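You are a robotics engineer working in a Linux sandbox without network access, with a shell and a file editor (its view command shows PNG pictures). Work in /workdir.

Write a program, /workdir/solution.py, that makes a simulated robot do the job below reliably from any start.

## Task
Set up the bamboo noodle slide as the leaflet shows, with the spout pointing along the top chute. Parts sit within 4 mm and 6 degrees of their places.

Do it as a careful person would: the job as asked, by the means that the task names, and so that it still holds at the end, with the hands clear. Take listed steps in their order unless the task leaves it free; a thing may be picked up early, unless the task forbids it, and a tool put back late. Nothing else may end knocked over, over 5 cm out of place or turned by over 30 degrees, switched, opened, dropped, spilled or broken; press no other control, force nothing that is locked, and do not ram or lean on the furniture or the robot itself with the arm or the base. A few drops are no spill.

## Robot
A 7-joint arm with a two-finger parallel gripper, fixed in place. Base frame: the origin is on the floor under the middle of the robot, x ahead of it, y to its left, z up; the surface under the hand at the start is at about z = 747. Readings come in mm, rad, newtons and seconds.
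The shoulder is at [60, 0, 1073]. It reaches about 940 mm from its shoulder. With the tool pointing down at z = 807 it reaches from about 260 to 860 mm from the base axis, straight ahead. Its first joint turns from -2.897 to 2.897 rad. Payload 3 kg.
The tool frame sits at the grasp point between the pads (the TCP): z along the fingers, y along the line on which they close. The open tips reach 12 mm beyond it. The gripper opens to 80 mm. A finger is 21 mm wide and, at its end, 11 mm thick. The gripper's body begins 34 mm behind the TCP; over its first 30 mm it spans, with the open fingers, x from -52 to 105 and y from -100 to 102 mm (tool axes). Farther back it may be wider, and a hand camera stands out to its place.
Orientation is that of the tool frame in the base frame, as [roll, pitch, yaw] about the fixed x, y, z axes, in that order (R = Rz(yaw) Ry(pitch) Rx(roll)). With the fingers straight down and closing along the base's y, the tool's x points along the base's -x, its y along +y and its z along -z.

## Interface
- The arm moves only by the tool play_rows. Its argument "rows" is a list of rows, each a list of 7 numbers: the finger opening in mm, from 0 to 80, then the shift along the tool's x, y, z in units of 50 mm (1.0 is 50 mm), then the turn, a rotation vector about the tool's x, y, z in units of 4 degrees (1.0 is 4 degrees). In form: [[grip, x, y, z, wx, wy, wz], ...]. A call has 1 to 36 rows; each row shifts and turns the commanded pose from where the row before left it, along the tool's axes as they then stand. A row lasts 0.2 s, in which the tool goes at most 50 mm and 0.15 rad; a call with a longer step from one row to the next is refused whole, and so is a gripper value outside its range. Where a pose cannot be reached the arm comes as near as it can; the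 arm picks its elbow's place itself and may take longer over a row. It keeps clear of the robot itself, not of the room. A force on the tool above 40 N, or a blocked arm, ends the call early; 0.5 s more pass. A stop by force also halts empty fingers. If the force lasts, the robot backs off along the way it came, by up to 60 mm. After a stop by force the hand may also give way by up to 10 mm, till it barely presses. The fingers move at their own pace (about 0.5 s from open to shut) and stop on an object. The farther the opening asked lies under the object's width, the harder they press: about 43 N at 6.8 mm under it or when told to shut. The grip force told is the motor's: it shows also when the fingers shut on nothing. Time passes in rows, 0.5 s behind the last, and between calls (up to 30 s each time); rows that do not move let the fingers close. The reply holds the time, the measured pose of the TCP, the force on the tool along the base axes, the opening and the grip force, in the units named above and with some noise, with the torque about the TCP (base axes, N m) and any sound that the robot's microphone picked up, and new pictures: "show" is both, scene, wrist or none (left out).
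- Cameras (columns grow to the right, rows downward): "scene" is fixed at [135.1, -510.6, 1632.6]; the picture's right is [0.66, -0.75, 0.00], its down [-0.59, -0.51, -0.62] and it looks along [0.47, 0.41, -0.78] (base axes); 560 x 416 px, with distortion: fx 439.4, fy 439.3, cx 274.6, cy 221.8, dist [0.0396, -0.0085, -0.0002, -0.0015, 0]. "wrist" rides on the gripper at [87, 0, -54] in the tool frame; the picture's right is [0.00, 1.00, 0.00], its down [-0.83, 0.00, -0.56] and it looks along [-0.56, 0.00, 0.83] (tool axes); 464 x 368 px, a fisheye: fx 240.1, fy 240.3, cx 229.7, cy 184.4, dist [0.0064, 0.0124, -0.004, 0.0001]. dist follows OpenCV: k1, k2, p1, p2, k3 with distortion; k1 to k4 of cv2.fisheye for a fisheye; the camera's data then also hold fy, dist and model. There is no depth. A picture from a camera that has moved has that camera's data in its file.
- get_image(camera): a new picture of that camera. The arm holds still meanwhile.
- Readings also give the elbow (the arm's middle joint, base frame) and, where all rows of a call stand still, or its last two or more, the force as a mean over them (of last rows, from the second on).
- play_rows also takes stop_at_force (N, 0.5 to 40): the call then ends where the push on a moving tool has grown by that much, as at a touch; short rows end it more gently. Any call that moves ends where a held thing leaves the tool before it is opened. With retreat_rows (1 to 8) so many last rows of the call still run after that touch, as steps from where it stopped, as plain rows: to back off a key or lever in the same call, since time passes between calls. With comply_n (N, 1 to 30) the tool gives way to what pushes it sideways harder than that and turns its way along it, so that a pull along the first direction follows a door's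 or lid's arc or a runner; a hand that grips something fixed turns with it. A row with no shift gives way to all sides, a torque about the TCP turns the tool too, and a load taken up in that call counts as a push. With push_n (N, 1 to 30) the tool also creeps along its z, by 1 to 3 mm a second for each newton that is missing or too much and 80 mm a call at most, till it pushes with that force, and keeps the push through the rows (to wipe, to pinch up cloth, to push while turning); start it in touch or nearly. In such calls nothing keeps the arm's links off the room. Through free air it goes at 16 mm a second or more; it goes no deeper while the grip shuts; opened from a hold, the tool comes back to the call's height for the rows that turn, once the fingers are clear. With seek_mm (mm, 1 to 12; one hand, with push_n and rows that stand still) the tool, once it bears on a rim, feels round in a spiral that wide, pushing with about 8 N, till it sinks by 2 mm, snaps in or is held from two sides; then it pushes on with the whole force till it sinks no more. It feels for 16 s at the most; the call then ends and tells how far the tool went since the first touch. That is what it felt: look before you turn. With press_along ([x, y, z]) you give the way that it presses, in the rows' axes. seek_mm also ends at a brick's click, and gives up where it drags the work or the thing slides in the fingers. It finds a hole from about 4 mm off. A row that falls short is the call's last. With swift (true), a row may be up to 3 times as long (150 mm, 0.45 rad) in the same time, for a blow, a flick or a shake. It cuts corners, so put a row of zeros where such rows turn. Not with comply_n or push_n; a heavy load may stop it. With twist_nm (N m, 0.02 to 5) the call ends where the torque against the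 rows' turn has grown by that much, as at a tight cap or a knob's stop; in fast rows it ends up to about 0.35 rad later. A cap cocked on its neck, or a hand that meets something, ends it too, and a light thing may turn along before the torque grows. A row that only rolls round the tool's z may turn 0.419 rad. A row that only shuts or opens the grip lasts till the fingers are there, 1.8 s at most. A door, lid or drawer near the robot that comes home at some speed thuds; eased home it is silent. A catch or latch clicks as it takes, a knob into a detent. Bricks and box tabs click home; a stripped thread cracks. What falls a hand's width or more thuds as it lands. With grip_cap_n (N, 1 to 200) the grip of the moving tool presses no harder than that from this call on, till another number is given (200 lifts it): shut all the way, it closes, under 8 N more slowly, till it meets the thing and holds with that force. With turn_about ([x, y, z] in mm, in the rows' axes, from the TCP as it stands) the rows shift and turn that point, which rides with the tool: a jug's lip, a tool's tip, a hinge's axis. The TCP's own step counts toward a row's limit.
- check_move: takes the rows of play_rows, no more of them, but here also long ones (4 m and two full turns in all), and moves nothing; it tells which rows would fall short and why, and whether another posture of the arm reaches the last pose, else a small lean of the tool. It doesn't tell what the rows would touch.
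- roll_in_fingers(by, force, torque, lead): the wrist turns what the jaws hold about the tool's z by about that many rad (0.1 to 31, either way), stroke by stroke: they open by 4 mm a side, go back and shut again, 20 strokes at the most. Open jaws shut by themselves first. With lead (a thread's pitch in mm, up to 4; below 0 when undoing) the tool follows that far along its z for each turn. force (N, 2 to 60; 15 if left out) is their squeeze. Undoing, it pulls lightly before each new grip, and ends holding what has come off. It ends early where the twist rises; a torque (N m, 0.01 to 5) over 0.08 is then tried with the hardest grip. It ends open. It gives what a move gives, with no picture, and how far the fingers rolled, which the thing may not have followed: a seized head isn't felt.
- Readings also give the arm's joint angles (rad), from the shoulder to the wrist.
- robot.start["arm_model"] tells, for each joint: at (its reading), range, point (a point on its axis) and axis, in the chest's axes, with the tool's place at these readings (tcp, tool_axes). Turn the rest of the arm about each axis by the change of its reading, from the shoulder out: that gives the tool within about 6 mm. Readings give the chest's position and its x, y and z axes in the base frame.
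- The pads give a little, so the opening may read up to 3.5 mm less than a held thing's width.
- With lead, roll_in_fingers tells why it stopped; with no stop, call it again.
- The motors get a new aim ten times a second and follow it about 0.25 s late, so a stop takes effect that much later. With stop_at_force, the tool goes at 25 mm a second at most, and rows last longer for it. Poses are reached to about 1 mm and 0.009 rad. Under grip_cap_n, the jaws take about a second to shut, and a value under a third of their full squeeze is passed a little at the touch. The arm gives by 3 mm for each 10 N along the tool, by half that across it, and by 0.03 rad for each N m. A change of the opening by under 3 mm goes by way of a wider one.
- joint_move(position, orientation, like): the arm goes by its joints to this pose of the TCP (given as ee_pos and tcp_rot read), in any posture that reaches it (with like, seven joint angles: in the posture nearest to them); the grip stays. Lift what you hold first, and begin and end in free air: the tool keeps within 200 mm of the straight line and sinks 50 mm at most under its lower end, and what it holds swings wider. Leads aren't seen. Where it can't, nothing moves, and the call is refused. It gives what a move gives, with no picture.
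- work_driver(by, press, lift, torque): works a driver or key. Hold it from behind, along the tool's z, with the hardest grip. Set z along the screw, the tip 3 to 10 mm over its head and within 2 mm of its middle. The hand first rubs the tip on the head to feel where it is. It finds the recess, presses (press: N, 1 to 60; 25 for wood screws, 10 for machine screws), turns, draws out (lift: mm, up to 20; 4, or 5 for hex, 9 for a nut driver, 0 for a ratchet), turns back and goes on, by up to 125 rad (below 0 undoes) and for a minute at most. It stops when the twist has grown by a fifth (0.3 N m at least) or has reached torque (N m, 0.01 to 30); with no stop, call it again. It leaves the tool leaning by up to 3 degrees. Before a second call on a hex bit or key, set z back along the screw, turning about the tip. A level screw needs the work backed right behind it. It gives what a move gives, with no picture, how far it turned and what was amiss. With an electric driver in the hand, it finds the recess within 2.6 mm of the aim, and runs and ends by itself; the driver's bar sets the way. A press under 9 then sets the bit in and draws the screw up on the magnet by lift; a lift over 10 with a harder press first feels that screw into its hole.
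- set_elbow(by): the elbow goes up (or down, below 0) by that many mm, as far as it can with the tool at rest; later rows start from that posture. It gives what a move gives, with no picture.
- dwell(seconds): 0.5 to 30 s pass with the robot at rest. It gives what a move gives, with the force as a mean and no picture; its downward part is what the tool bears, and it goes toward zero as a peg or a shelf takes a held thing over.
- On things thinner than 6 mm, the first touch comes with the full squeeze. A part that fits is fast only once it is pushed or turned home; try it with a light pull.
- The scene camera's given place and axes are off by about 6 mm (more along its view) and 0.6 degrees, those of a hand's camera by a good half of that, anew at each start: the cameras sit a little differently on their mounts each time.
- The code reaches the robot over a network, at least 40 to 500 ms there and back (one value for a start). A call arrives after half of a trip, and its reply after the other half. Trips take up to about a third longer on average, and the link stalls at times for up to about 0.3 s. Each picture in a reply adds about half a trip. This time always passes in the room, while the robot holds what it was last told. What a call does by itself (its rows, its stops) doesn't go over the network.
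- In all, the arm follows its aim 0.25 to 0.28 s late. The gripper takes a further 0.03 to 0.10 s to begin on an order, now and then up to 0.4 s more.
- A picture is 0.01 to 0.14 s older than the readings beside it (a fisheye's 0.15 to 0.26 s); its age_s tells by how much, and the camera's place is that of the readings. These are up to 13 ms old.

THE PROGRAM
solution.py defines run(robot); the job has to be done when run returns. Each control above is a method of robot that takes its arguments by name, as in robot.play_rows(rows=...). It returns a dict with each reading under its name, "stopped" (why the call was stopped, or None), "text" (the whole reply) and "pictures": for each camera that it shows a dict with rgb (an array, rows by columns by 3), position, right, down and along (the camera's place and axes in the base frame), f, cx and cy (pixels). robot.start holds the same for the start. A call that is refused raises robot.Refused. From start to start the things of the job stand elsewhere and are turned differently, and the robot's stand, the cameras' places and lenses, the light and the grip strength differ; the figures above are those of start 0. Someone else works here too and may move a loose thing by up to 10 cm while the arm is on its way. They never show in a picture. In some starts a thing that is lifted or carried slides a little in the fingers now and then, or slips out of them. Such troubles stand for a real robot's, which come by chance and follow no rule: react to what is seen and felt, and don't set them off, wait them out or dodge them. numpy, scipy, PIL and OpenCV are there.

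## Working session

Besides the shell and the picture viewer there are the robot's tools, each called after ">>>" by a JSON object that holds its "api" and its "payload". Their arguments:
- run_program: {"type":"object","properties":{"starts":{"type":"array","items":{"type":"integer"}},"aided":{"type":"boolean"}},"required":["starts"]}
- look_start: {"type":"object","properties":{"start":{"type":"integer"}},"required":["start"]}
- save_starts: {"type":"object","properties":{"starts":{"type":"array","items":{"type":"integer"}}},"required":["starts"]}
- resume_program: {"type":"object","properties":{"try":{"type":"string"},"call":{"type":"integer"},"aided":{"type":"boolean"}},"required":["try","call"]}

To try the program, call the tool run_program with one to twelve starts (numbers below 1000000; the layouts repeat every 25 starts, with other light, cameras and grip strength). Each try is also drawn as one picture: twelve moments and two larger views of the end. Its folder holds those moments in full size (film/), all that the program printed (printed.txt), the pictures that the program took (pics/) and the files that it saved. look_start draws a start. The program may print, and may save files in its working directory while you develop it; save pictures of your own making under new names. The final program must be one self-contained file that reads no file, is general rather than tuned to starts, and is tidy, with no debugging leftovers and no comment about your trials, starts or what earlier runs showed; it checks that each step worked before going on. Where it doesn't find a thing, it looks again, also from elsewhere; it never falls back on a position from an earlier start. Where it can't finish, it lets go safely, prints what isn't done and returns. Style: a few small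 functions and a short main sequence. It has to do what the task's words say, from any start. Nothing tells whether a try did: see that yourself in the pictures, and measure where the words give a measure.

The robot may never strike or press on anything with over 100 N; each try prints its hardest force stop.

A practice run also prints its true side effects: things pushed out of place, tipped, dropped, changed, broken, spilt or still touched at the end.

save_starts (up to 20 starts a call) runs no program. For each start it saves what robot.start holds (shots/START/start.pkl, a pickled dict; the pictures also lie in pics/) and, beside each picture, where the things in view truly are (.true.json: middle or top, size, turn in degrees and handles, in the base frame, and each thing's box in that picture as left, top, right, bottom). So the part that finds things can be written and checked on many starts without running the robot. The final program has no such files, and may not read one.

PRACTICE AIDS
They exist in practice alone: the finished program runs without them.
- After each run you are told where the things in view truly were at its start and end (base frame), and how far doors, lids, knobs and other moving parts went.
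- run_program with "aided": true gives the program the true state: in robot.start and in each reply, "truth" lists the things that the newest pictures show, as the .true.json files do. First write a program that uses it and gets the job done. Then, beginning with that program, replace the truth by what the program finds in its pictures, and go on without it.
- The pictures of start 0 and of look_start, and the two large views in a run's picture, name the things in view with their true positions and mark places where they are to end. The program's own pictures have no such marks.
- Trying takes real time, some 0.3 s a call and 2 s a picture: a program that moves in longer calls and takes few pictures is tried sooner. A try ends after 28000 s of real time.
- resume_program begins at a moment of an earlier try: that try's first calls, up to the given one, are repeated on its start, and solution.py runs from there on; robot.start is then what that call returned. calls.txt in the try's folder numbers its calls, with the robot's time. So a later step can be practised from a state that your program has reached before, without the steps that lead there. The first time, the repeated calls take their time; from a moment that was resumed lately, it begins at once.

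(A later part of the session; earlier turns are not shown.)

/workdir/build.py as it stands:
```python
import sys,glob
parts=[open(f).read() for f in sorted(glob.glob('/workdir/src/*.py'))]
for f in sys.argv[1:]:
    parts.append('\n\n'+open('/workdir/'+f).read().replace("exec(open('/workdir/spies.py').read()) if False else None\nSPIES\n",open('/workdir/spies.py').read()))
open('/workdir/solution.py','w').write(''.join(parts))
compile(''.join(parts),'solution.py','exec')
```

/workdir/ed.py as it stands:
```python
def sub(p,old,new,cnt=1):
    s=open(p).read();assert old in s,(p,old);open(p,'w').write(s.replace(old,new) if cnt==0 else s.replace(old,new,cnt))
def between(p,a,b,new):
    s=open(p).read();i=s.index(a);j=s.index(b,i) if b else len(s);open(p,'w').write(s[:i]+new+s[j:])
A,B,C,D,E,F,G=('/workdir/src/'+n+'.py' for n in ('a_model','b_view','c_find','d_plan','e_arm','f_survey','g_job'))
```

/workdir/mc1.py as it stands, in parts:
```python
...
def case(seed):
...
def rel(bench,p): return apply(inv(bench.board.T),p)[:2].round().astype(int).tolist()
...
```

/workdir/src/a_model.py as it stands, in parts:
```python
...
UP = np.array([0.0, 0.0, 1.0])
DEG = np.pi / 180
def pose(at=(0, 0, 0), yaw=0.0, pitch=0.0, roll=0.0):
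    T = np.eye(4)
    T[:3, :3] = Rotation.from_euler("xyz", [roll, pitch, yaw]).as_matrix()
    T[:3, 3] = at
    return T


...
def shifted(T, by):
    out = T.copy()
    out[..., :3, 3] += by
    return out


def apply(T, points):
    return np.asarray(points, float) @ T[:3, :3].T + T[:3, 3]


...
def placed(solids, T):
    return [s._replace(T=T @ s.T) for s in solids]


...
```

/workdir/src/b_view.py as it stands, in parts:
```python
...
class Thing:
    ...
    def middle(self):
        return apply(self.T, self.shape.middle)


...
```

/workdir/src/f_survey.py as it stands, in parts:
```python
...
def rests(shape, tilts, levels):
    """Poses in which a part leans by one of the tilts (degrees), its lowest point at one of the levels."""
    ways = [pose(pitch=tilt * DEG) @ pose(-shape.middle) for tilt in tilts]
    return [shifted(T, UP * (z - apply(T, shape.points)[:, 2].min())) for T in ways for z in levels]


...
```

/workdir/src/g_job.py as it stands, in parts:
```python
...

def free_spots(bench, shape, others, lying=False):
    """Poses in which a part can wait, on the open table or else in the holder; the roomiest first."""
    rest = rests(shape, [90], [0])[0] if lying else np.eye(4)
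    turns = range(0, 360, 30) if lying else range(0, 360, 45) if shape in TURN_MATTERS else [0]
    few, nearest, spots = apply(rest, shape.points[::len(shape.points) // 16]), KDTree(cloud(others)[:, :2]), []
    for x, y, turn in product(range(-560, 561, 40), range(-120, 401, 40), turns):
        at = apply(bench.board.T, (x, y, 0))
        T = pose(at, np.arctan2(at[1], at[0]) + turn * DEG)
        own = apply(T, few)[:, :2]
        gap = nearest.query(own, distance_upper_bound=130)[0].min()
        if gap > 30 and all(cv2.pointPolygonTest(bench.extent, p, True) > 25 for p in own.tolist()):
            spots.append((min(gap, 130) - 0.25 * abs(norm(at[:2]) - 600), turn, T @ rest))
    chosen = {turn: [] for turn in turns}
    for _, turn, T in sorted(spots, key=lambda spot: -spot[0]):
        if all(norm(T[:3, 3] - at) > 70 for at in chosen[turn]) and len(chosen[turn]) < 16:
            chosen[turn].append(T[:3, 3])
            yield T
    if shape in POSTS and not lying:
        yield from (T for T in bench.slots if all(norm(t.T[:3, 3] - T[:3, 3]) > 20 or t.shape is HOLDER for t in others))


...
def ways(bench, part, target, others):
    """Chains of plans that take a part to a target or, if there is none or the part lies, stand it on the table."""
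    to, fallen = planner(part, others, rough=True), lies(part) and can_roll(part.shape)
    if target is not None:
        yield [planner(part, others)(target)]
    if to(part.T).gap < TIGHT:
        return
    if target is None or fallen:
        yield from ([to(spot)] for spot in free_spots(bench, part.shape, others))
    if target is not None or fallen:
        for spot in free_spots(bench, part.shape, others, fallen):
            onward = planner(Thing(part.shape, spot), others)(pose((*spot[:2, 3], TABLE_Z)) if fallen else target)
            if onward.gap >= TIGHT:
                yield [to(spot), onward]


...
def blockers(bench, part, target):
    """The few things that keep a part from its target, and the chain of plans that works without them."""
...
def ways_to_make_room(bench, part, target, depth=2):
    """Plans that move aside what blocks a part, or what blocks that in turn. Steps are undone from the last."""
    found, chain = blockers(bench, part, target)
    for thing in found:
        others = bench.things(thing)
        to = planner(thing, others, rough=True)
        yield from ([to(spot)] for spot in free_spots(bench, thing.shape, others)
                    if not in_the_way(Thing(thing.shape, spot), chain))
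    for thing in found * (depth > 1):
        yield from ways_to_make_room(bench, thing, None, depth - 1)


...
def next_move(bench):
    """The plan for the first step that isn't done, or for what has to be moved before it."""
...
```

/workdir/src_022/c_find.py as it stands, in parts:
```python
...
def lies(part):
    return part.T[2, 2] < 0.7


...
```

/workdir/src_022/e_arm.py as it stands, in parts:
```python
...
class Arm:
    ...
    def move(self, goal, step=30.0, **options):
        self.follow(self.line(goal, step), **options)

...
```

```bash
cd /workdir && cat src/c_find.py src/d_plan.py
```

```text
# ---------------------------------------------------------------- finding things

CELL = 2.5


class Chart:
    """The pictures laid over a patch of the table, as colour borders at any height above it."""

    def __init__(self, views, T, half_x, half_y):
        self.views, self.T, self.layers, self.looks, self.found = views, T, {}, {}, {}
        xs, ys = np.arange(-half_x, half_x, CELL), np.arange(-half_y, half_y, CELL)
        self.cells = np.dstack([*np.meshgrid(xs, ys), np.zeros((len(ys), len(xs)))])
        self.masks = [self.free_pixels(view) for view in views]

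    @staticmethod
    def free_pixels(view):
        mask = view.inside(np.dstack(np.meshgrid(*map(np.arange, view.rgb.shape[1::-1])))).astype(np.uint8)
        for s in view.hand:
            for u, v in view.project(skin(s, 3)).astype(int).tolist():
                cv2.circle(mask, (u, v), 7 if view.fisheye else 3, 0, -1)
        return mask

    def look(self, index, colour):
        if (index, colour) not in self.looks:
            view = self.views[index]
            like, light = view.likeness(view.rgb, colour), view.rgb.mean(axis=2) + 10
            if COLOURS[colour, 4] > COLOURS[colour, 5]:
                like = like * np.clip(light / cv2.GaussianBlur(light, (0, 0), 9) - 0.4, 0, 1.2)
            self.looks[index, colour] = like.astype(np.float32)
        return self.looks[index, colour]

    def borders(self, height, colour):
        """The way in which a colour sets in at each cell, as an x and a y part."""
        if (height, colour) not in self.layers:
            total, count = 0, 0.5
            coarse = apply(self.T, self.cells + UP * height)[::2, ::2]
            for i, view in enumerate(self.views):
                uv = cv2.pyrUp(view.project(coarse).astype(np.float32), dstsize=self.cells.shape[1::-1])
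                seen = cv2.remap(self.masks[i], uv, None, cv2.INTER_NEAREST)
                dy, dx = np.gradient(cv2.remap(self.look(i, colour), uv, None, cv2.INTER_LINEAR))
                total, count = total + seen * np.array([dx, dy]) / (np.hypot(dx, dy) + 0.15), count + seen
            self.layers[height, colour] = [np.pad(part, 130).astype(np.float32) for part in total / count]
        return self.layers[height, colour]

    def scores(self, rows):
        h, w = self.cells.shape[:2]
        total = np.zeros((h, w), np.float32)
        for x, y, z, dx, dy, *_, colour in rows.tolist():
            i, j = 130 + round(y / CELL), 130 + round(x / CELL)
            for part, way in zip(self.borders(5 * round(z / 5), int(colour)), (dx, dy)):
                cv2.scaleAdd(part[i:i + h, j:j + w], way, total, total)
        return total / max(len(rows), 1)

    def guesses(self, shape, rest, yaw_step, number):
        """The likeliest poses of a shape that lies as the rest pose says."""
        key = shape, rest.tobytes()
        if key not in self.found:
            self.found[key] = self.peaks(shape, rest, yaw_step)
        return self.found[key][:number]

    def peaks(self, shape, rest, yaw_step):
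        eye = np.array([1.0, 0, 3000])
        solids = placed(shape.solids, rest)
        rows = np.vstack([turned_rows(rest, shape.rows)] + [flanks(s, eye, shape.step) for s in solids])
        rows = rows[(rows[:, 8] > 0.3) & (rows[:, 2] < 230) & ~hidden(solids, eye, rows[:, :3])]
        rows = rows[np.linspace(0, len(rows) - 1, min(len(rows), 120)).astype(int)]
        best, best_yaw = np.full(self.cells.shape[:2], -1, np.float32), np.zeros(self.cells.shape[:2])
        for yaw in np.arange(0, 360, yaw_step) * DEG:
            score = self.scores(turned_rows(pose(yaw=yaw), rows))
            best_yaw[score > best] = yaw
            best = np.maximum(best, score)
        peaks = np.argwhere((best == cv2.dilate(best, np.ones((9, 9)))) & (best > 0.4 * best.max()))
        peaks = sorted(map(tuple, peaks), key=lambda cell: -best[cell])[:40]
        return [Thing(shape, self.T @ pose(self.cells[cell], best_yaw[cell]) @ rest) for cell in peaks]


def find_board(view, around, half):
    chart = Chart([view], pose((*around, TABLE_Z)), *half)
    fits = [fit(guess, [view], reaches=(12, 8, 5, 3)) for guess in chart.guesses(BOARD, np.eye(4), 3, 5)]
    return max(fits, key=lambda f: f.support)


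def best_views(thing, views, others, number=3):
    """The pictures that show most of a thing, and from nearest."""
    solids = solids_near(others, thing.middle(), 200)
    points = thing.points()[::max(1, len(thing.shape.points) // 40)]
    return sorted(views, key=lambda v: -v.sees(points, solids).mean() / norm(v.T[:3, 3] - thing.middle()))[:number]


def lies(part):
    return part.T[2, 2] < 0.7


def lookalikes(thing):
    """Poses, in its own frame, in which a thing can be mistaken for itself."""
    shape, flips = thing.shape, [np.eye(4)]
    if shape in CHUTES:
        return [pose((x, 0, 0), yaw) for x in (-14, -7, 0, 7, 14) for yaw in (0, np.pi)]
    if shape in (TUB, SIEVE):
        return [pose((x, y, 0)) for x, y in product((-5, 0, 5), repeat=2)]
    if lies(thing):
        flips.append(pose(UP * shape.height, roll=np.pi))
    if shape is SPOUT_CUP:
        return [T @ pose(yaw=yaw) for T in flips for yaw in np.arange(0, 360, 12) * DEG]
    return [pose(UP * z) @ T for T in flips for z in ((-12, -6, 0, 6, 12) if lies(thing) else [0])]


def settle(thing, views, others, play):
    """The best fit near a rough pose."""
    trials = [fit(Thing(thing.shape, thing.T @ T), views, others, play, (4, 2)) for T in lookalikes(thing)]
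    return fit(best_of(trials).thing, views, others, play, (3, 2, 1))


def overlaps(thing, others):
    """Whether a thing would share its space with one of the others."""
    points, near = thing.points()[::2], [t for t in others if norm(t.middle() - thing.middle()) < 400]
    return any((distance(t.solids(), points) < (-3 if t.shape is BOARD else 1)).mean() > 0.03 for t in near)


def floats(thing, others):
    points = thing.points()
    return points[:, 2].min() > TABLE_Z + 6 and distance(solids_near(others, thing.middle(), 150), points).min() > 5


def search(chart, shape, others, rests, play=ON_TABLE):
    """The likeliest thing of a shape that lies as one of the rest poses says and isn't one of the others."""
    guesses = []
    for rest in rests:
        yaw_step = 360 if rest[2, 2] ** 2 > 0.999 and shape not in (LEAFLET, *CHUTES) else min(500 / shape.size, 12)
        guesses += islice((g for g in chart.guesses(shape, rest, yaw_step, 40) if not overlaps(g, others)), 4)
    fits = [fit(g, best_views(g, chart.views, others), others, play, (8, 5, 3, 2)) for g in guesses]
    fits = [f for f in fits if not overlaps(f.thing, others) and not floats(f.thing, others)]
    fits = sorted(fits, key=lambda f: -f.merit)[:2 + len(rests) // 6]
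    return best_of(settle(f.thing, best_views(f.thing, chart.views, others), others, play) for f in fits)


# ---------------------------------------------------------------- where the hand can go

SHOULDER = np.array([60.0, 0.0, 1073.0])
UPPER_ARM, FOREARM, WRIST_BEHIND, WRIST_ASIDE = 326.6, 392.8, 214.0, 88.0
WRIST_AND_FOREARM = [tube(66, 0, -140, 65, T=pose(roll=90 * DEG)), box((-300, -70, -66), (0, 140, 66))]
DOWNWARD = np.diag([-1.0, 1, -1, 1])
AMPLE, OVER_LOW_THINGS = 30.0, TABLE_Z + 92


def hand_pose(at, yaw=0.0, lean=0.0, roll=0.0):
    """Fingers down and leaning towards the yaw's direction, with the camera on the opposite side."""
    return pose(at, yaw, -lean, roll) @ DOWNWARD


Posture = namedtuple("Posture", "stretch swivel roll wrist")


def posture(Ts):
    """For tool poses, with the elbow up: the arm's stretch, the forearm's swivel, the hand's roll, the wrist's pose."""
    x, y, z, tcp = np.moveaxis(np.asarray(Ts)[..., :3, :], -1, 0)
    wrist = behind = tcp - WRIST_BEHIND * z - SHOULDER
    for _ in range(4):
        stretch = norm(wrist, axis=-1, keepdims=True)
        bend = np.arccos(np.minimum(1, (stretch ** 2 + FOREARM ** 2 - UPPER_ARM ** 2) / (2 * stretch * FOREARM)))
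        rise, ahead = np.arcsin(wrist[..., 2:] / stretch) - bend, unit(wrist * [1, 1, 0])
        forearm, above = np.cos(rise) * ahead + np.sin(rise) * UP, np.cos(rise) * UP - np.sin(rise) * ahead
        out = unit(forearm - dot(forearm, z)[..., None] * z)
        wrist = behind - WRIST_ASIDE * out
    left, frames = np.cross(out, z), np.array(Ts)
    frames[..., :3, :] = np.stack([forearm, left, np.cross(forearm, left), wrist + SHOULDER], -1)
    roll = wrap(np.arctan2(dot(out, y), -dot(out, x)) + 45 * DEG) - 45 * DEG
    return Posture(norm(wrist, axis=-1), angle_between(frames[..., :3, 2], above), roll, frames)


def ease(Ts):
    """Room left to the arm's nearest limit, in degrees or the like."""
    stretch, swivel, roll, wrist = posture(Ts)
    bend = angle_between(wrist[..., :3, 0], np.asarray(Ts)[..., :3, 2])
    return np.min([(719 - stretch) * 1.5, stretch - 250, 75 - swivel / DEG, 158 - abs(roll / DEG + 45), 2 * bend / DEG], axis=0)


def corners_of(solids):
    return np.vstack([apply(s.T, list(product(*zip(s.lo, s.hi)))) for s in solids])


def over_table(points, Ts):
    """For each pose, the height over the table of the lowest of the points that ride with it."""
    return (Ts[:, 2, :3] @ points.T).min(axis=1) + Ts[:, 2, 3] - TABLE_Z


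def room(solids, points, Ts):
    """For each tool pose, the gap from solids that ride with the tool to the table and a cloud of points."""
    corners = corners_of(solids)
    lo, hi, near = corners.min(axis=0)[:, None] - AMPLE, corners.max(axis=0)[:, None] + AMPLE, []
    for T in Ts:
        p = T[:3, :3].T @ (points - T[:3, 3]).T
        near.append(p.T[((p > lo) & (p < hi)).all(axis=0)])
    gaps = np.split(distance(solids, np.vstack(near)), np.cumsum([len(p) for p in near])[:-1])
    return np.minimum([d.min(initial=AMPLE) for d in gaps], over_table(corners, np.array(Ts)))


def forearm_room(Ts, points):
    return room(WRIST_AND_FOREARM, points[points[:, 2] > OVER_LOW_THINGS - 20], posture(Ts).wrist)


def hand_room(Ts, opening, points):
    """The fingers, which the camera sees, may pass closer than the hand; the forearm needs more room."""
    return np.min([3 * room(fingers(opening), points, Ts) + 2, room(HAND, points, Ts), forearm_room(Ts, points)], axis=0)


def shadows(things):
    """Points under the parts that stand on posts: nothing can be reached there from above."""
    raised = [t.points()[::3] for t in things if t.T[2, 3] > TABLE_Z + 50 and not lies(t)]
    return np.vstack([np.zeros((0, 3))] + [p - UP * down for p in raised for down in range(25, 200, 25)])


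def cloud(things):
    points = np.vstack([t.points() for t in things] + [shadows(things)])
    return points[points[:, 2] > TABLE_Z - 5]


def polar(T):
    """Distance, bearing, height, and the hand's three angles with its turn counted as the wrist does."""
    x, y, z = T[:3, 3]
    roll, pitch, yaw = Rotation.from_matrix((T @ DOWNWARD)[:3, :3]).as_euler("xyz")
    bearing, wrist = np.arctan2(y, x), posture(T).roll
    return np.array([np.hypot(x, y), bearing, z, wrap(yaw - bearing + wrist) - wrist, -pitch, roll])


def from_polar(c):
    return hand_pose((c[0] * np.cos(c[1]), c[0] * np.sin(c[1]), c[2]), c[1] + c[3], c[4], c[5])


def sweep(stops, step=35.0):
    """Poses through polar places, each within one row of the last."""
    poses = []
    for a, b in zip(stops, stops[1:]):
        d = b - a
        n = int(max(norm([d[0], d[1] * max(a[0], b[0]), d[2]]) / step, (abs(d[1] + d[3]) + norm(d[4:])) / 0.13)) + 1
        poses += [from_polar(a + d * (i + 1) / n) for i in range(n)]
    return poses


def raised(c, height):
    """A polar place lifted to a height, or as near to it as the arm gets."""
    places = [np.r_[c[:2], z, c[3:]] for z in np.linspace(c[2], max(height, c[2]), 12)]
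    return places[int(np.cumprod(ease([from_polar(p) for p in places[1:]]) > 6).sum())]


def route(start, goal, solids, points):
    """A way up and across to above the goal that keeps the solids clear; in a pinch it draws the arm in."""
    a, b, ways = polar(start), polar(goal), []
    hang = max(T[2, 3] - apply(T, corners_of(solids))[:, 2].min() for T in (start, goal))
    lowest = max(min(a[2], b[2]), OVER_LOW_THINGS + hang)
    for height, drawn_in in product(np.arange(lowest, 1300, 25), (False, True)):
        stops = [raised(c, height) for c in (a, b)]
        if drawn_in:
            stops[1:1] = [np.r_[min(c[0], 600), c[1], max(height, c[2]), c[3], 0, 0] for c in stops]
        across = sweep(stops, 15)
        if ease(across).min() > 3:
            ways.append((min(room(solids, points, across).min(), forearm_room(across, points).min()), [a, *stops]))
            if ways[-1][0] > 22:
                break
    gap, stops = max(ways, key=lambda way: way[0], default=(0, None))
    return sweep(stops) if gap > 5 else None


# A hold is the tool's pose in a part's frame, with the jaws' opening on the way in and the part's width.
Hold = namedtuple("Hold", "T opening width cost")
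Stand = namedtuple("Stand", "merit gap tool")
NO_STAND = Stand(-np.inf, -99, None)
Plan = namedtuple("Plan", "part target hold pick place gap")
LEANS = np.array([0, 12, -12, 24, -24, 33, -33, 40, -40, 47, -47]) * DEG
RIGHTING_LEANS = np.array([36, 40, 44, 48, 54]) * DEG
CROSSWISE_LEANS = np.array([0, 14, -14, 26, -26]) * DEG
FREE_SPINS = np.arange(0, 360, 10) * DEG
SPUN = np.array([pose(yaw=yaw) for yaw in FREE_SPINS])
IN_SIGHT = 90.0  # how far behind the fingers the camera sees a held chute's end


def chute_grips(shape, rough):
    """Across the trough; rough grips, far out or tilted sideways between the feet, only do to set it down."""
    end, feet = shape.points[:, 0].max(), shape.solids[-1].hi[0] - 14
    ways = [(x, 0) for x in (0, -25, 25, -50, 50, -72, 72) if abs(x) < end - 40 or rough]
    if rough:
        ways += product((0, -feet - 30, feet + 30), np.array([14, -14, 25, -25]) * DEG)
    return [(pose((x, 0, CHUTE_RIM - 3 - x * CHUTE_SLOPE), yaw, roll=tilt) @ pose(-UP * 9 * abs(tilt)), 48,
             abs(x) / 10 + 25 * abs(tilt) + 10 * (end + x * np.cos(yaw) > IN_SIGHT and not rough))
            for (x, tilt), yaw in product(ways, (0, np.pi))]


def grips(shape, rough):
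    """Where a standing part can be gripped, as (frame, width, cost); the jaws close along the frame's y."""
    top = shape.height
    if shape in (TUB, SIEVE):
        return [(pose((0, 49.6, 46) if shape is TUB else (0, 54, 44), yaw), 5, 0) for yaw in (0, np.pi)]
    if shape in CHUTES:
        return chute_grips(shape, rough)
    if shape in POSTS:
        return [(pose(UP * (top - 25)), 26, 0), (pose(UP * (top - 17)), 26, 3)]
    yaws = FREE_SPINS[::2] if shape is SPOUT_CUP else [np.pi]
    return [(pose(UP * (top - 10), yaw), 48, 6 * (np.cos(yaw) > 0.4)) for yaw in yaws]


def fallen_grips(shape):
    """Grips on a fallen post or cup with their leans: aslant at an end to right it, or crosswise to fetch it."""
    top, width = shape.height, 2 * shape.solids[0].outer
    if shape in POSTS:
        ends, off_axis = [pose(UP * (top - 22))], 6.5
    else:
        ends, off_axis = [pose(UP * (top - 10)), pose(UP * 10, pitch=np.pi)], 2
    ways = [(T @ pose(yaw=yaw) @ pose((-off_axis, 0, 0)), RIGHTING_LEANS, 0)
            for T, yaw in product(ends, FREE_SPINS[::3] if shape is SPOUT_CUP else [0])]
    ways += [(pose(UP * z, yaw, -90 * DEG) @ pose(UP * 4, turn), CROSSWISE_LEANS, 4 + abs(z - top / 2) / 15)
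             for z, turn in product(spaced(4, top - 12 * (shape in POSTS) - 4, 22), (0, np.pi))
             for yaw in (FREE_SPINS[::3] if shape is SPOUT_CUP else [0])]
    return [((T, width, cost), lean) for T, leans, cost in ways for lean in leans]


def can_roll(shape):
    return shape in (*POSTS, CUP, SPOUT_CUP)


@cache
def holds(shape, fallen, rough):
    """The ways to hold a part, but for turns that leave the part as it is."""
    ways, found = fallen_grips(shape) if fallen else product(grips(shape, rough), LEANS), []
    for ((frame, width, cost), lean), (spare, extra) in product(ways, ((22, 0), (10, 3))):
        T = frame @ hand_pose((0, 0, 0), 0, lean)
        own = apply(inv(T), shape.points)
        if distance(HAND, own).min() > 5 and not (fallen and distance(fingers(width + spare), own).min() < 1):
            found.append(Hold(T, width + spare, width, cost + extra + 14 * min(lean ** 2, 0.7)))
    return found


@cache
def hand_corners(opening):
    return corners_of(fingers(opening) + HAND)


def tools_for(T, shape, hold):
    """The tool poses for a hold on a part at T that point downward and stay above the table."""
    tools = T @ (SPUN[:1] if shape in TURN_MATTERS else SPUN) @ hold.T
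    return tools[(tools[:, 2, 2] < -0.55) & (over_table(hand_corners(hold.opening), tools) > 0)]


def best_stand(T, shape, hold, points, lift):
    """The roomiest tool pose for a hold on a part at T; its merit is 0 at best."""
    tools = tools_for(T, shape, hold)
    slack = np.minimum(ease(tools), ease(shifted(tools, UP * lift))) if len(tools) else np.zeros(0)
    tools, slack = tools[slack > 14], slack[slack > 14]
    if not len(tools):
        return NO_STAND
    gaps = hand_room(tools, hold.opening, points)
    merits = -np.maximum(18 - gaps, 0) ** 2 / 12 - 8 * np.exp(-slack / 20) - 0.3 * abs(posture(tools).roll)
    best = merits.argmax()
    return Stand(merits[best], gaps[best], tools[best]) if gaps[best] > 0 else NO_STAND


def lift_height(T, others):
    """How far a part at T has to rise to pass over its neighbours."""
    points = cloud([t for t in others if t.shape is not LEAFLET])
    return max(60, points[norm(points[:, :2] - T[:2, 3], axis=1) < 130, 2].max(initial=0) + 15 - T[2, 3])


def covered(T, shape, others):
    return distance(placed(shape.solids, T), shadows(others)).min(initial=1) < -1


def stands(T, shape, every, others):
    """Gives a function from a hold's number to its best stand on a part at T."""
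    if covered(T, shape, others):
        return lambda i: NO_STAND
    points, lift = cloud(others), lift_height(T, others)
    near = points[norm(points[:, :2] - T[:2, 3], axis=1) < 330 + (points[:, 2] - TABLE_Z)]
    return cache(lambda i: best_stand(T, shape, every[i], near, lift))


def planner(part, others, rough=False):
    """Gives a function from a target to the best plan for taking a part there; with none, the gap is below zero."""
    every = [hold._replace(cost=hold.cost + 6 * sum(np.allclose(hold.T, T) for T in part.failed_holds))
             for hold in holds(part.shape, lies(part) and can_roll(part.shape), rough)]
    every = sorted((hold for hold in every if len(tools_for(part.T, part.shape, hold))), key=lambda hold: hold.cost)
    pick = stands(part.T, part.shape, every, others)

    def plan(target):
        place, best, top = stands(target, part.shape, every, others), Plan(part, target, None, None, None, -99), -np.inf
        for i, hold in enumerate(every):
            if -hold.cost > top and len(tools_for(target, part.shape, hold)) and pick(i).merit - hold.cost > top:
                merit = pick(i).merit + place(i).merit - hold.cost
                if merit > top:
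                    top, gap = merit, min(pick(i).gap, place(i).gap)
                    best = Plan(part, target, hold, pick(i).tool, place(i).tool, gap)
        return best

    return plan
```

```bash
cd /workdir && cat src/e_arm.py src/f_survey.py; cat mc1.py mc0.py; cat o2.txt
```

```text
# ---------------------------------------------------------------- the arm

class Mishap(Exception):
    """A move didn't go as planned."""


class Defeat(Exception):
    """The job can't be finished."""


class Arm:
    def __init__(self, robot):
        self.robot, self.reading, self.camera = robot, robot.start, Camera()
        self.aim, self.opening, self.load = self.T, 80.0, None

    @property
    def T(self):
        return tool_pose(self.reading)

    @property
    def width(self):
        return self.reading["gripper_width"]

    def play(self, poses, still=0, show=None, **options):
        """Goes through the poses, and tells why it was stopped if it was."""
        path = [self.aim, *poses]
        steps = [untwist(inv(a) @ b) for a, b in zip(path, poses)] + [np.zeros(6)] * still
        rows = [[float(v) for v in (self.opening, *s[:3] / 50, *s[3:] / (4 * DEG))] for s in steps]
        while rows:
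            batch, rows = rows[:36], rows[36:]
            self.reading = self.robot.play_rows(rows=batch, **options, **({"show": show} if show and not rows else {}))
            if self.reading["stopped"] or "push_n" in options or "comply_n" in options:
                self.aim = self.T
                return self.reading["stopped"]
        self.aim = self.steadied(path[-1])
        return None

    def steadied(self, aim):
        """The commanded pose isn't told: it is reckoned from the rows and drawn towards the readings."""
        off = untwist(inv(aim) @ self.T)
        shares = [max(0.3, 1 - lag / (norm(part) + 1e-9)) for part, lag in ((off[:3], 1.0), (off[3:], 0.007))]
        return aim @ twist(off * np.repeat(shares, 3))

    def line(self, goal, step):
        shift, turn = goal[:3, 3] - self.aim[:3, 3], untwist(inv(self.aim) @ goal)[3:]
        n = int(max(norm(shift), norm(turn) * 300) / step) + 1
        return [shifted(self.aim @ twist(np.r_[0, 0, 0, turn * i / n]), shift * i / n) for i in range(1, n + 1)]

    def follow(self, poses, **options):
        """A move through free air."""
        why = self.play(poses, **options)
        if why:
            raise Mishap(why)

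    def move(self, goal, step=30.0, **options):
        self.follow(self.line(goal, step), **options)

    def look(self, goal=None, step=30.0, **options):
        """Moves straight to the goal, if there is one, and takes a picture at rest."""
        self.follow([] if goal is None else self.line(goal, step), still=2, show="wrist", **options)
        return View(self.reading, "wrist", self.camera)

    def cross(self, goal, things):
        """Goes up and across to above the goal, if there is a free way."""
        solids = HAND + fingers(max(self.width, self.opening)) + (self.load.solids() if self.load else [])
        way = route(self.aim, goal, solids, cloud(things))
        if way:
            self.follow(way)
        return bool(way)

    def jaws(self, opening):
        self.opening = opening
        self.play([], still=1)


# ---------------------------------------------------------------- looking round

CAMERA_AT, CLEAR_SIGHT = np.array([87.0, 0, -54]), np.array([-0.41, 0, 0.91])
ABOVE_ALL = TABLE_Z + 300
FAINT, FAIR, CLEAR = 0.27, 0.42, 0.65  # shares of an outline that the pictures bear out
# Spots in the board's frame and how the hand is turned for each: a first round, and a second from elsewhere.
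ROUNDS = [[(-380, -20, 0), (-450, 120, 50), (-230, 250, -50), (-100, 220, 0), (80, 240, 40), (100, 220, 0),
           (400, 130, -50), (400, -30, 30)],
          [(520, 50, 100), (250, 250, -60), (0, 0, 90), (-100, 350, 10), (-400, 330, -30), (-540, 0, -60), (-300, 0, 110)]]
OVER_BOARD = [(60, 0, 100), (-60, 0, -80)]
KIT = [TALLEST, TALL, TALL, SHORT, SHORT, TUB, SIEVE, SPOUT_CUP, CUP, CUP,
       LONG_CHUTE, LONG_CHUTE, SHORT_CHUTE, SHORTEST, SHORTEST]


def sits(part, target):
    """Whether a part is in its place; a round one may be turned any way."""
    off = inv(target) @ part.T
    turn = norm(untwist(off)[3:]) if part.shape in TURN_MATTERS else angle_between(off[:3, 2], UP)
    return norm(apply(off, part.shape.middle) - part.shape.middle) < 4.5 and turn < 4 * DEG


class Bench:
    """What is known to stand on the table."""

    def __init__(self, board):
        self.board, self.fixtures, self.parts, self.lost = board, [board], [], []
        self.extent, self.slots = None, []

    def things(self, *without):
        return [t for t in self.fixtures + self.parts if t not in without]

    def placed(self):
        """For each of the leaflet's steps, the part that sits in its place, or None."""
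        known = [t for t in self.parts if t not in self.lost]
        return [next((t for t in known if t.shape is shape and sits(t, self.board.T @ spot)), None)
                for shape, spot in STEPS]

    def missing(self):
        have = Counter(t.shape for t in self.parts)
        return [shape for i, shape in enumerate(KIT) if KIT[:i].count(shape) >= have[shape]]

    def lose(self, part):
        if part not in self.lost:
            self.lost.append(part)

    def follow_board(self, views):
        """The board is loose: moves it, with all that sits in it, to where the pictures show it."""
        seen = fit(self.board, views, self.things(self.board), STANDING, (5, 3, 2, 1))
        if seen.count < 60 or seen.support < FAINT:
            return self.board.T
        change = pose((*seen.thing.T[:2, 3], TABLE_Z), heading(seen.thing.T)) @ inv(self.board.T)
        for thing in [self.board, *filter(None, self.placed())]:
            thing.T = change @ thing.T
        return seen.thing.T


def viewpoint(spot, turn, lowest, slant, things):
    """A tool pose from which the camera has a clear sight of a spot, steeply or with a slant (degrees)."""
    for height, lean in product(np.arange(lowest, 1250, 30), (-15, 0, 15, 30, -30)):
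        T = hand_pose((0, 0, 0), np.arctan2(spot[1], spot[0]) + turn * DEG, (slant + lean) * DEG)
        eye, ray = apply(T, CAMERA_AT), apply(T, CLEAR_SIGHT)
        T[:3, 3] = spot - eye + ray * (height + eye[2] - spot[2]) / ray[2]
        if ease(T) > 20 and hand_room([T], 80, cloud(things))[0] > 22:
            return T
    return None


def look_at(arm, spots, things, lowest=ABOVE_ALL, slant=0):
    """Pictures of the spots, each given with the hand's turn, as far as the arm gets there."""
    arm.opening = 80.0
    stands = [viewpoint(spot, turn, lowest, slant, things) for spot, turn in spots]
    return [arm.look(T) for T in stands if T is not None and arm.cross(T, things)]


def spots_of(board, spots):
    return [(apply(board.T, (x, y, 0)), turn) for x, y, turn in spots]


def whole_chart(board, views):
    return Chart(views, board.T @ pose((0, 100, 0)), 680, 380)


def locate_board(arm):
    """The board from the scene camera, then from the hand's."""
    scene = View(arm.robot.start, "scene", Camera())
    for turn in (0, 70, -70):
        rough = find_board(scene, (420, 200), (450, 550))
        spot = rough.thing.T[:3, 3] if rough.support > 0.4 else apply(pose(yaw=turn * DEG / 2), (550, 0, TABLE_Z))
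        view = look_at(arm, [(spot, turn)], [Thing(BOARD, pose(spot))])[0]
        near = find_board(view, spot[:2], (300, 300))
        if near.support > 0.4:
            learn_tint(near.thing, [view])
            return near.thing, [view]
        scene = View(arm.robot.get_image(camera="scene"), "scene", Camera())
    raise Defeat("the board wasn't found")


def holder_of(posts):
    """The holder lies under the row of longer posts."""
    feet = np.array([p.T[:2, 3] for p in posts])
    a, b = max(product(feet, feet), key=lambda ends: norm(ends[0] - ends[1]))
    return Thing(HOLDER, pose((*(a + b) / 2, TABLE_Z), np.arctan2(*(b - a)[::-1])))


def extent_of(bench, views):
    """The outline of the table, or, if its edges aren't clear, of what stands on it."""
    guesses = [Thing(TABLE, bench.board.T @ pose(yaw=turn * DEG) @ pose((0, 190, 0))) for turn in range(-6, 7, 3)]
    table = best_of(fit(guess, views, reaches=(40, 20, 10, 5)) for guess in guesses)
    points = table.thing.points() if table.support > FAIR else cloud(bench.things())
    return cv2.convexHull(points[:, :2].astype(np.float32))


def survey(arm):
    """Finds the board, the leaflet and every part, and learns the camera's errors on the way."""
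    board, views = locate_board(arm)
    bench = Bench(board)
    for spots in ROUNDS:
        views += look_at(arm, spots_of(board, spots), [board])
        calibrate(board, views)
        learn_tint(board, views)
        chart = whole_chart(board, views)
        bench.fixtures, bench.parts = [board], []
        for shape in [LEAFLET] + KIT:
            found = search(chart, shape, bench.things(), [pose(UP * HOLDER_FLOOR * (shape in POSTS[1:]))])
            if found.support > FAINT:
                (bench.fixtures if shape is LEAFLET else bench.parts).append(found.thing)
        if not bench.missing() and len(bench.fixtures) > 1:
            break
    else:
        raise Defeat("not found: " + (", ".join(shape.name for shape in bench.missing()) or "leaflet"))
    close = look_at(arm, spots_of(board, OVER_BOARD), bench.things(), 890)
    calibrate(board, views + close, bench.things(board), reaches=(4, 2, 1.5, 1, 1))
    for part in bench.parts:
        part.T = fit(part, best_views(part, views, bench.things(part)), bench.things(part), reaches=(3, 2, 1)).thing.T
    holder = holder_of([t for t in bench.parts if t.shape in POSTS[1:]])
    bench.fixtures.append(holder)
    bench.extent, bench.slots = extent_of(bench, views), [holder.T @ slot for slot in HOLDER_SLOTS]
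    return bench


def refit(part, views, bench):
    others, play = bench.things(part), UPRIGHT if angle_between(part.T[:3, 2], UP) < DEG else LEANING
    return fit(part, best_views(part, views, others), others, play, (6, 4, 2, 1))


def review(bench, views):
    """Notes as lost the parts that the pictures should show and don't."""
    bench.follow_board(best_views(bench.board, views, []))
    socketed = [part for part, (_, spot) in zip(bench.placed(), STEPS) if spot[2, 3] == SOCKET_FLOOR]
    for part in bench.parts:
        near = [view for view in views if norm(view.T[:3, 3] - part.middle()) < 420]
        if near and part not in bench.lost + socketed:
            seen = refit(part, near, bench)
            if seen.count > 100 and (seen.support < FAINT or norm(seen.thing.middle() - part.middle()) > 5):
                bench.lose(part)


def rests(shape, tilts, levels):
    """Poses in which a part leans by one of the tilts (degrees), its lowest point at one of the levels."""
    ways = [pose(pitch=tilt * DEG) @ pose(-shape.middle) for tilt in tilts]
    return [shifted(T, UP * (z - apply(T, shape.points)[:, 2].min())) for T in ways for z in levels]


def usual_rests(shape):
    return rests(shape, [0] if shape in (TUB, SIEVE, *CHUTES) else [0, 90], [0, BOARD_THICK])


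def odd_rests(shape):
    """A fallen part may lean on something or lie on top of it."""
    tilts = [-22, -10, 0, 10, 22] if shape in CHUTES else [0, 14, 28, 42]
    if shape not in (TUB, SIEVE, *CHUTES):
        tilts = [0, 20, 45, 68, 80, 90, 100, 112, 180]
    return rests(shape, tilts, [2, 16, 32, 50])


def in_sockets(bench, part, views):
    """Fits of a part in the empty places that would take it."""
    shape, others = part.shape, bench.things(*bench.lost)
    spots = [bench.board.T @ spot for kind, spot in STEPS if kind is shape or kind in POSTS and shape in POSTS]
    if shape in POSTS:
        spots += bench.slots
    guesses = [Thing(shape, T) for T in spots]
    return [settle(g, best_views(g, views, others), others, UPRIGHT) for g in guesses
            if not any(norm(t.T[:3, 3] - g.T[:3, 3]) < 10 for t in others)]


def find_near(arm, bench, part, spot):
    """Looks round a spot from three sides for a lost part, and tells whether it is there."""
    spot, others = np.r_[spot[:2], TABLE_Z], bench.things(*bench.lost)
    views = look_at(arm, [(spot, turn) for turn in (0, 75, -75)], others, TABLE_Z + 240, 15)
    if not views:
        return False
    review(bench, views)
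    chart, others = Chart(views, pose(spot), 220, 220), bench.things(*bench.lost)
    seen = best_of([search(chart, part.shape, others, usual_rests(part.shape), ANYHOW), *in_sockets(bench, part, views)])
    if seen.support < CLEAR:
        seen = best_of([seen, search(chart, part.shape, others, odd_rests(part.shape), ANYHOW)])
    if seen.support < FAIR or seen.count < 60:
        return False
    T = seen.thing.T
    part.T = pose(T[:3, 3], heading(T)) if angle_between(T[:3, 2], UP) < 4 * DEG else T
    bench.lost.remove(part)
    return True


def find_again(arm, bench, part):
    """Looks for a lost part where it was last, then all over the table, then from elsewhere."""
    if find_near(arm, bench, part, part.middle()):
        return
    views = []
    for spots in ROUNDS:
        views += look_at(arm, spots_of(bench.board, spots), bench.things(*bench.lost))
        review(bench, views)
        guess = search(whole_chart(bench.board, views), part.shape, bench.things(*bench.lost), usual_rests(part.shape), ANYHOW)
        if guess.thing and find_near(arm, bench, part, guess.thing.middle()):
            return
    raise Defeat(f"the {part.shape.name} wasn't found")
# drop Monte Carlo: python mc1.py first last step
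from t18 import *
def table_of(bench):
    y=min((-90,-45),key=lambda a:abs(a*DEG-heading(bench.board.T)))*DEG;return pose(bench.board.T[:3,3],y)@pose((0,200,0))
def case(seed):
    rng=np.random.default_rng(seed);s=seed%25;seq=pickle.load(open(f'seq/{s}.pkl','rb'));bench=bench_of(s);tab=table_of(bench)
    if 'TABLE' in globals(): bench.table=Thing(TABLE,tab)
    ok=[k for k,(Ts,i,r) in enumerate(seq) if bench.parts[i].shape in (*POSTS,CUP,SPOUT_CUP)];k=rng.choice(ok);Ts,i,r=seq[k]
    for t,T in zip(bench.parts,Ts): t.T=T
    part=bench.parts[i];others=bench.things(part);p=r[rng.integers(len(r))];sol=[x for t in others for x in t.solids()]
    for n in range(400):
        at=p[:2]+rng.normal(0,45+n/4,2);T=pose((*at,747),rng.uniform(0,7))@rests(part.shape,[90],[0])[0]
        if part.shape is SPOUT_CUP: T=pose((*at,747+24),rng.uniform(0,7))@pose(pitch=90*DEG)@pose(-part.shape.middle,rng.choice([-1,1])*115*DEG)
        m=apply(inv(bench.board.T),apply(T,part.shape.middle))
        if abs(m[0])<195 and abs(m[1])<115: T=shifted(T,UP*26)
        m=apply(inv(tab),apply(T,part.shape.middle));l=apply(inv(bench.fixtures[1].T),apply(T,part.shape.middle))
        if distance(sol,apply(T,part.shape.points)).min()>0.5 and abs(m[0])<590 and abs(m[1])<340 and not(abs(l[0])<210 and l[1]>0): break
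    part.T=T;return bench,part,k
def rel(bench,p): return apply(inv(bench.board.T),p)[:2].round().astype(int).tolist()
def recover(bench,part,most=8):
    out=[]
    try:
        for n in range(most):
            move=next_move(bench);final=any(np.allclose(move.target,bench.board.T@sp) for _,sp in STEPS)
            r=route(shifted(move.pick,UP*30),shifted(move.place,UP*40),HAND+fingers(move.hold.width)+placed_(move.part.shape.solids,inv(move.hold.T)),cloud(bench.things(move.part)))
            move.part.T=move.target;move.part.moves+=1
            out.append(('put ' if final else 'lay ' if lies(move.part) else 'stand ' if move.part is part else 'park ')+('' if move.part is part else move.part.shape.name.replace(' post',''))+('' if final else str(rel(bench,move.part.middle())))+f":{move.gap:.0f}"+(' NOROUTE' if r is None else ''))
            if not lies(part): return 'ok',out
    except Defeat as e: return 'FAIL',out
    return 'LOOP',out
if __name__=='__main__':
  for seed in (range(*map(int,sys.argv[1:4])) if sys.argv[1]!='-' else map(int,sys.argv[2:])):
    bench,part,k=case(seed);t0=time.time();d=f"{seed} {part.shape.name} {rel(bench,part.middle())} z{part.middle()[2]-747:.0f}"
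    res,out=recover(bench,part);print(res,d,f'{time.time()-t0:.0f}s',' | '.join(out),flush=True)
# dry sequences per layout -> seq/<layout>.pkl : list of (parts, index, route points)
from t18 import *
os.makedirs('seq',exist_ok=True)
for s in map(int,sys.argv[1:]):
    t0=time.time();bench=bench_of(s);seq=[];out=[]
    while None in bench.placed() and len(seq)<30:
        move=next_move(bench);part=move.part
        r=route(shifted(move.pick,UP*30),shifted(move.place,UP*40),HAND+fingers(move.hold.width)+placed_(part.shape.solids,inv(move.hold.T)),cloud(bench.things(part)))
        seq.append(([t.T.copy() for t in bench.parts],bench.parts.index(part),np.array([(T@inv(move.hold.T))[:3,3] for T in r])))
        if not np.allclose(move.target,bench.board.T@STEPS[bench.placed().index(None)][1]): out.append(f"{part.shape.name}->{apply(inv(bench.board.T),move.target[:3,3])[:2].round().astype(int).tolist()}")
        part.T=move.target;part.moves+=1
    pickle.dump(seq,open(f'seq/{s}.pkl','wb'));print(s,round(time.time()-t0),len(seq),out,flush=True)
ok 1 shortest post [14, 70] z39 21s lay [520, -80]:7 | stand [-560, -40]:8
FAIL 3 tall post [170, 245] z13 2s 
FAIL 7 spout cup [22, 85] z50 22s 
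ok 9 tall post [326, -103] z13 24s park tallest[-560, -80]:30 | lay [360, -80]:17 | stand [360, -120]:11
ok 19 short post [28, 87] z39 25s lay [-360, -80]:10 | put :13
ok 25 short post [261, 170] z13 3s lay [280, -40]:16 | put :8
ok 4 tall post [34, 81] z39 36s lay [320, 40]:6 | stand [520, 120]:9
ok 5 tall post [73, 53] z39 9s lay [320, 160]:10 | put :13
```

```bash
cd /workdir && cat t18.py && ps aux --sort=-%cpu | head -5 && cp -r seq seq_old && python build.py && (OMP_NUM_THREADS=1 python mc0.py 0 2 4 6 8 10 12 14 16 18 20 22 24 > o1.txt 2>&1 &) ; OMP_NUM_THREADS=1 timeout 550 python mc0.py 1 3 5 7 9 11 13 15 17 19 21 23 > o2.txt 2>&1; cat o1.txt o2.txt
```

```text
from dev import *
def bench_of(s):
    b,P,leaf=layout(s);bench=Bench(b);bench.parts=list(P)
    bench.fixtures+=[leaf,holder_of([t for t in P if t.shape in POSTS[1:]])]
    bench.slots=[bench.fixtures[-1].T@T for T in HOLDER_SLOTS];y=min((-90,-45),key=lambda a:abs(a*DEG-heading(b.T)))*DEG
    bench.extent=cv2.convexHull(Thing(TABLE,pose(b.T[:3,3],y)@pose((0,195,0))).points()[:, :2].astype(np.float32));return bench
def dry(bench,steps=30,every=False):
    out=[];n=0
    try:
        for n in range(steps):
            placed=bench.placed()
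            if None not in placed: break
            shape,spot=STEPS[placed.index(None)]
            move=next_move(bench);part,T=move.part,move.target
            r=route(shifted(move.pick,UP*30),shifted(move.place,UP*40),HAND+fingers(move.hold.width)+placed_(part.shape.solids,inv(move.hold.T)),cloud(bench.things(part)))
            final=np.allclose(T,bench.board.T@spot)
            c=np.degrees(polar(move.pick)[4:6]).round()
            if every or not final or move.gap<11 or r is None or abs(c[0])>30: out.append(('' if final else 'lay ' if T[2,2]<.7 else 'park ')+f"{part.shape.name.replace(' post','')}:{move.gap:.0f}/{c[0]:.0f}"+(f"/r{c[1]:.0f}" if c[1] else '')+(' NOROUTE' if r is None else ''))
            part.T=T;part.moves+=1
        else: out.append('...')
    except Defeat as e: out.append('DEFEAT '+str(e))
    return out
placed_=placed
if __name__=='__main__':
  for s in map(int,sys.argv[1:]):
    t0=time.time();out=dry(bench_of(s));print(s,round(time.time()-t0),'s',' | '.join(out),flush=True)
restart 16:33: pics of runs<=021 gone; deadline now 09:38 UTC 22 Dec
USER       PID %CPU %MEM    VSZ   RSS TTY      STAT START   TIME COMMAND
agent     2163 33.3  0.1   7112  4204 ?        R    17:59   0:00 ps aux --sort=-%cpu
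root      1831  0.2  0.0      0     0 ?        I    17:20   0:06 [kdamond.0]
root         1  0.2  0.2  61988 11200 ?        S<Ll 16:31   0:14 /process_api --firecracker-init --addr 0.0.0.0:2024 --max-ws-buffer-size 32768 --block-local-connections --log-vsock-port 5002 --control-vsock-port 5001 --listen-vsock-port 2024 --tcp-readiness-only --auth-required
0 23 16 ['tallest post->[360, 80]']
2 33 17 ['tall post->[400, -80]', 'tallest post->[560, -80]']
4 24 16 ['tallest post->[360, 80]']
6 28 16 ['tallest post->[400, -80]']
8 16 16 ['tallest post->[360, -40]']
10 35 18 ['tall post->[480, -120]', 'tallest post->[440, 40]', 'tall post->[400, -80]']
12 18 16 ['tallest post->[400, -80]']
14 45 17 ['tallest post->[320, -40]', 'tall post->[360, 120]']
16 23 16 ['tallest post->[360, -80]']
18 22 17 ['tall post->[360, -80]', 'tallest post->[520, -120]']
20 18 17 ['tallest post->[440, -40]', 'long chute->[440, -40]']
22 17 17 ['spout cup->[400, -120]', 'tallest post->[360, 40]']
24 22 18 ['tallest post->[360, -80]', 'tall post->[360, 80]', 'short chute->[360, -40]']
1 44 17 ['tallest post->[320, -40]', 'tall post->[360, 120]']
3 23 17 ['tallest post->[440, -40]', 'short chute->[440, -40]']
5 18 16 ['tallest post->[360, 80]']
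7 40 16 ['tallest post->[400, -80]']
9 37 19 ['tallest post->[360, -120]', 'tall post->[520, -120]', 'short post->[280, -80]', 'short chute->[440, -120]']
11 25 16 ['tallest post->[480, -80]']
13 54 18 ['tall post->[520, -80]', 'shortest post->[111, 185]', 'tallest post->[480, 80]']
15 19 17 ['tall post->[360, -80]', 'tallest post->[520, -80]']
17 26 17 ['tall post->[400, -120]', 'short post->[560, -40]']
19 22 17 ['tall post->[320, 0]', 'tallest post->[-400, -120]']
21 31 17 ['tallest post->[320, -80]', 'shortest post->[280, 0]']
23 17 17 ['tallest post->[320, 0]', 'long chute->[-440, 0]']
```

```bash
cd /workdir && cp -r seq seq_new && rm -r seq && cp -r seq_old seq && cat > t43.py <<'E'
from mc1 import *
import cProfile,pstats
seed=int(sys.argv[1]);bench,part,k=case(seed)
print(part.shape.name,rel(bench,part.middle()),[t is not None for t in bench.placed()])
for n in range(6):
    t0=time.time()
    f,ch=blockers(bench,part,None)
    print('blockers',[(t.shape.name,rel(bench,t.middle())) for t in f],ch and [round(m.gap) for m in ch],round(time.time()-t0),flush=True)
    try: move=next_move(bench)
    except Defeat as e: print(e);break
    print(move.part.shape.name,rel(bench,move.target[:3,3]),round(move.gap),round(time.time()-t0),flush=True)
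    move.part.T=move.target;move.part.moves+=1
    if not lies(part): break
E
(OMP_NUM_THREADS=1 timeout 500 python t43.py 15 > o1.txt 2>&1 &); OMP_NUM_THREADS=1 timeout 300 python t43.py 7; sleep 100; cat o1.txt
```

```text
spout cup [22, 85] [True, True, True, True, True, True, True, True, True, True, True, True, True, True, False]
blockers [] None 32
no way to move the spout cup
spout cup [1, 53] [True, True, True, True, True, True, True, True, True, True, True, True, True, True, False]
blockers [('long chute', [0, 75])] [2] 83
long chute [440, -40] 30 163
```

```bash
cd /workdir && cat > e1.py <<'E'
from ed import *
sub(G,'''def free_spots(bench, shape, others, lying=False):
    """Poses in which a part can wait, on the open table or else in the holder; the roomiest first."""
    rest = rests(shape, [90], [0])[0] if lying else np.eye(4)
    turns =''','''def laid_flat(part):
    """The pose in which a fallen part lies level, with the same side up."""
    T = pose(pitch=-90 * DEG) @ pose(-part.shape.middle, -np.arctan2(part.T[2, 1], part.T[2, 0]))
    return shifted(T, -UP * apply(T, part.shape.points)[:, 2].min())


def free_spots(bench, part, others, lying=False):
    """Poses in which a part can wait, on the open table or else in the holder; the roomiest first."""
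    shape, rest = part.shape, laid_flat(part) if lying else np.eye(4)
    turns =''')
sub(G,'free_spots(bench, part.shape, others))','free_spots(bench, part, others))')
sub(G,'free_spots(bench, part.shape, others, fallen)','free_spots(bench, part, others, fallen)')
sub(G,'free_spots(bench, thing.shape, others)','free_spots(bench, thing, others)')
E
python e1.py && python build.py && (OMP_NUM_THREADS=1 timeout 560 python t43.py 15 > o1.txt 2>&1 &); sleep 2; OMP_NUM_THREADS=1 timeout 560 python t43.py 7;  cat o1.txt
```

```text
spout cup [22, 85] [True, True, True, True, True, True, True, True, True, True, True, True, True, True, False]
blockers [('long chute', [0, 75])] [16, 18] 43
long chute [-360, 0] 30 87
blockers [('short chute', [145, 25])] [16, 18] 42
short chute [-520, 80] 24 85
blockers [('long chute', [40, -70])] [16, 18] 39
long chute [440, 120] 30 106
blockers [('tallest post', [-170, 75])] [16, 18] 35
tallest post [560, 0] 30 78
blockers [('tall post', [-60, 75])] [16, 18] 22
tall post [-520, -120] 19 65
blockers [('tall post', [60, 75])] [30, 18] 20
tall post [-280, -120] 30 56
spout cup [1, 53] [True, True, True, True, True, True, True, True, True, True, True, True, True, True, False]
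blockers [('long chute', [0, 75])] [4, 12] 78
long chute [-440, -40] 30 162
blockers [('short chute', [145, 25])] [4,short chshort chute [520, 0] 30 151
blockers [('long chute', [40, -70])] [4, 12] 42
long chute [-280, 0] 15 95
blockers [('tallest post', [-170, 75])] [4, 12] 41
```

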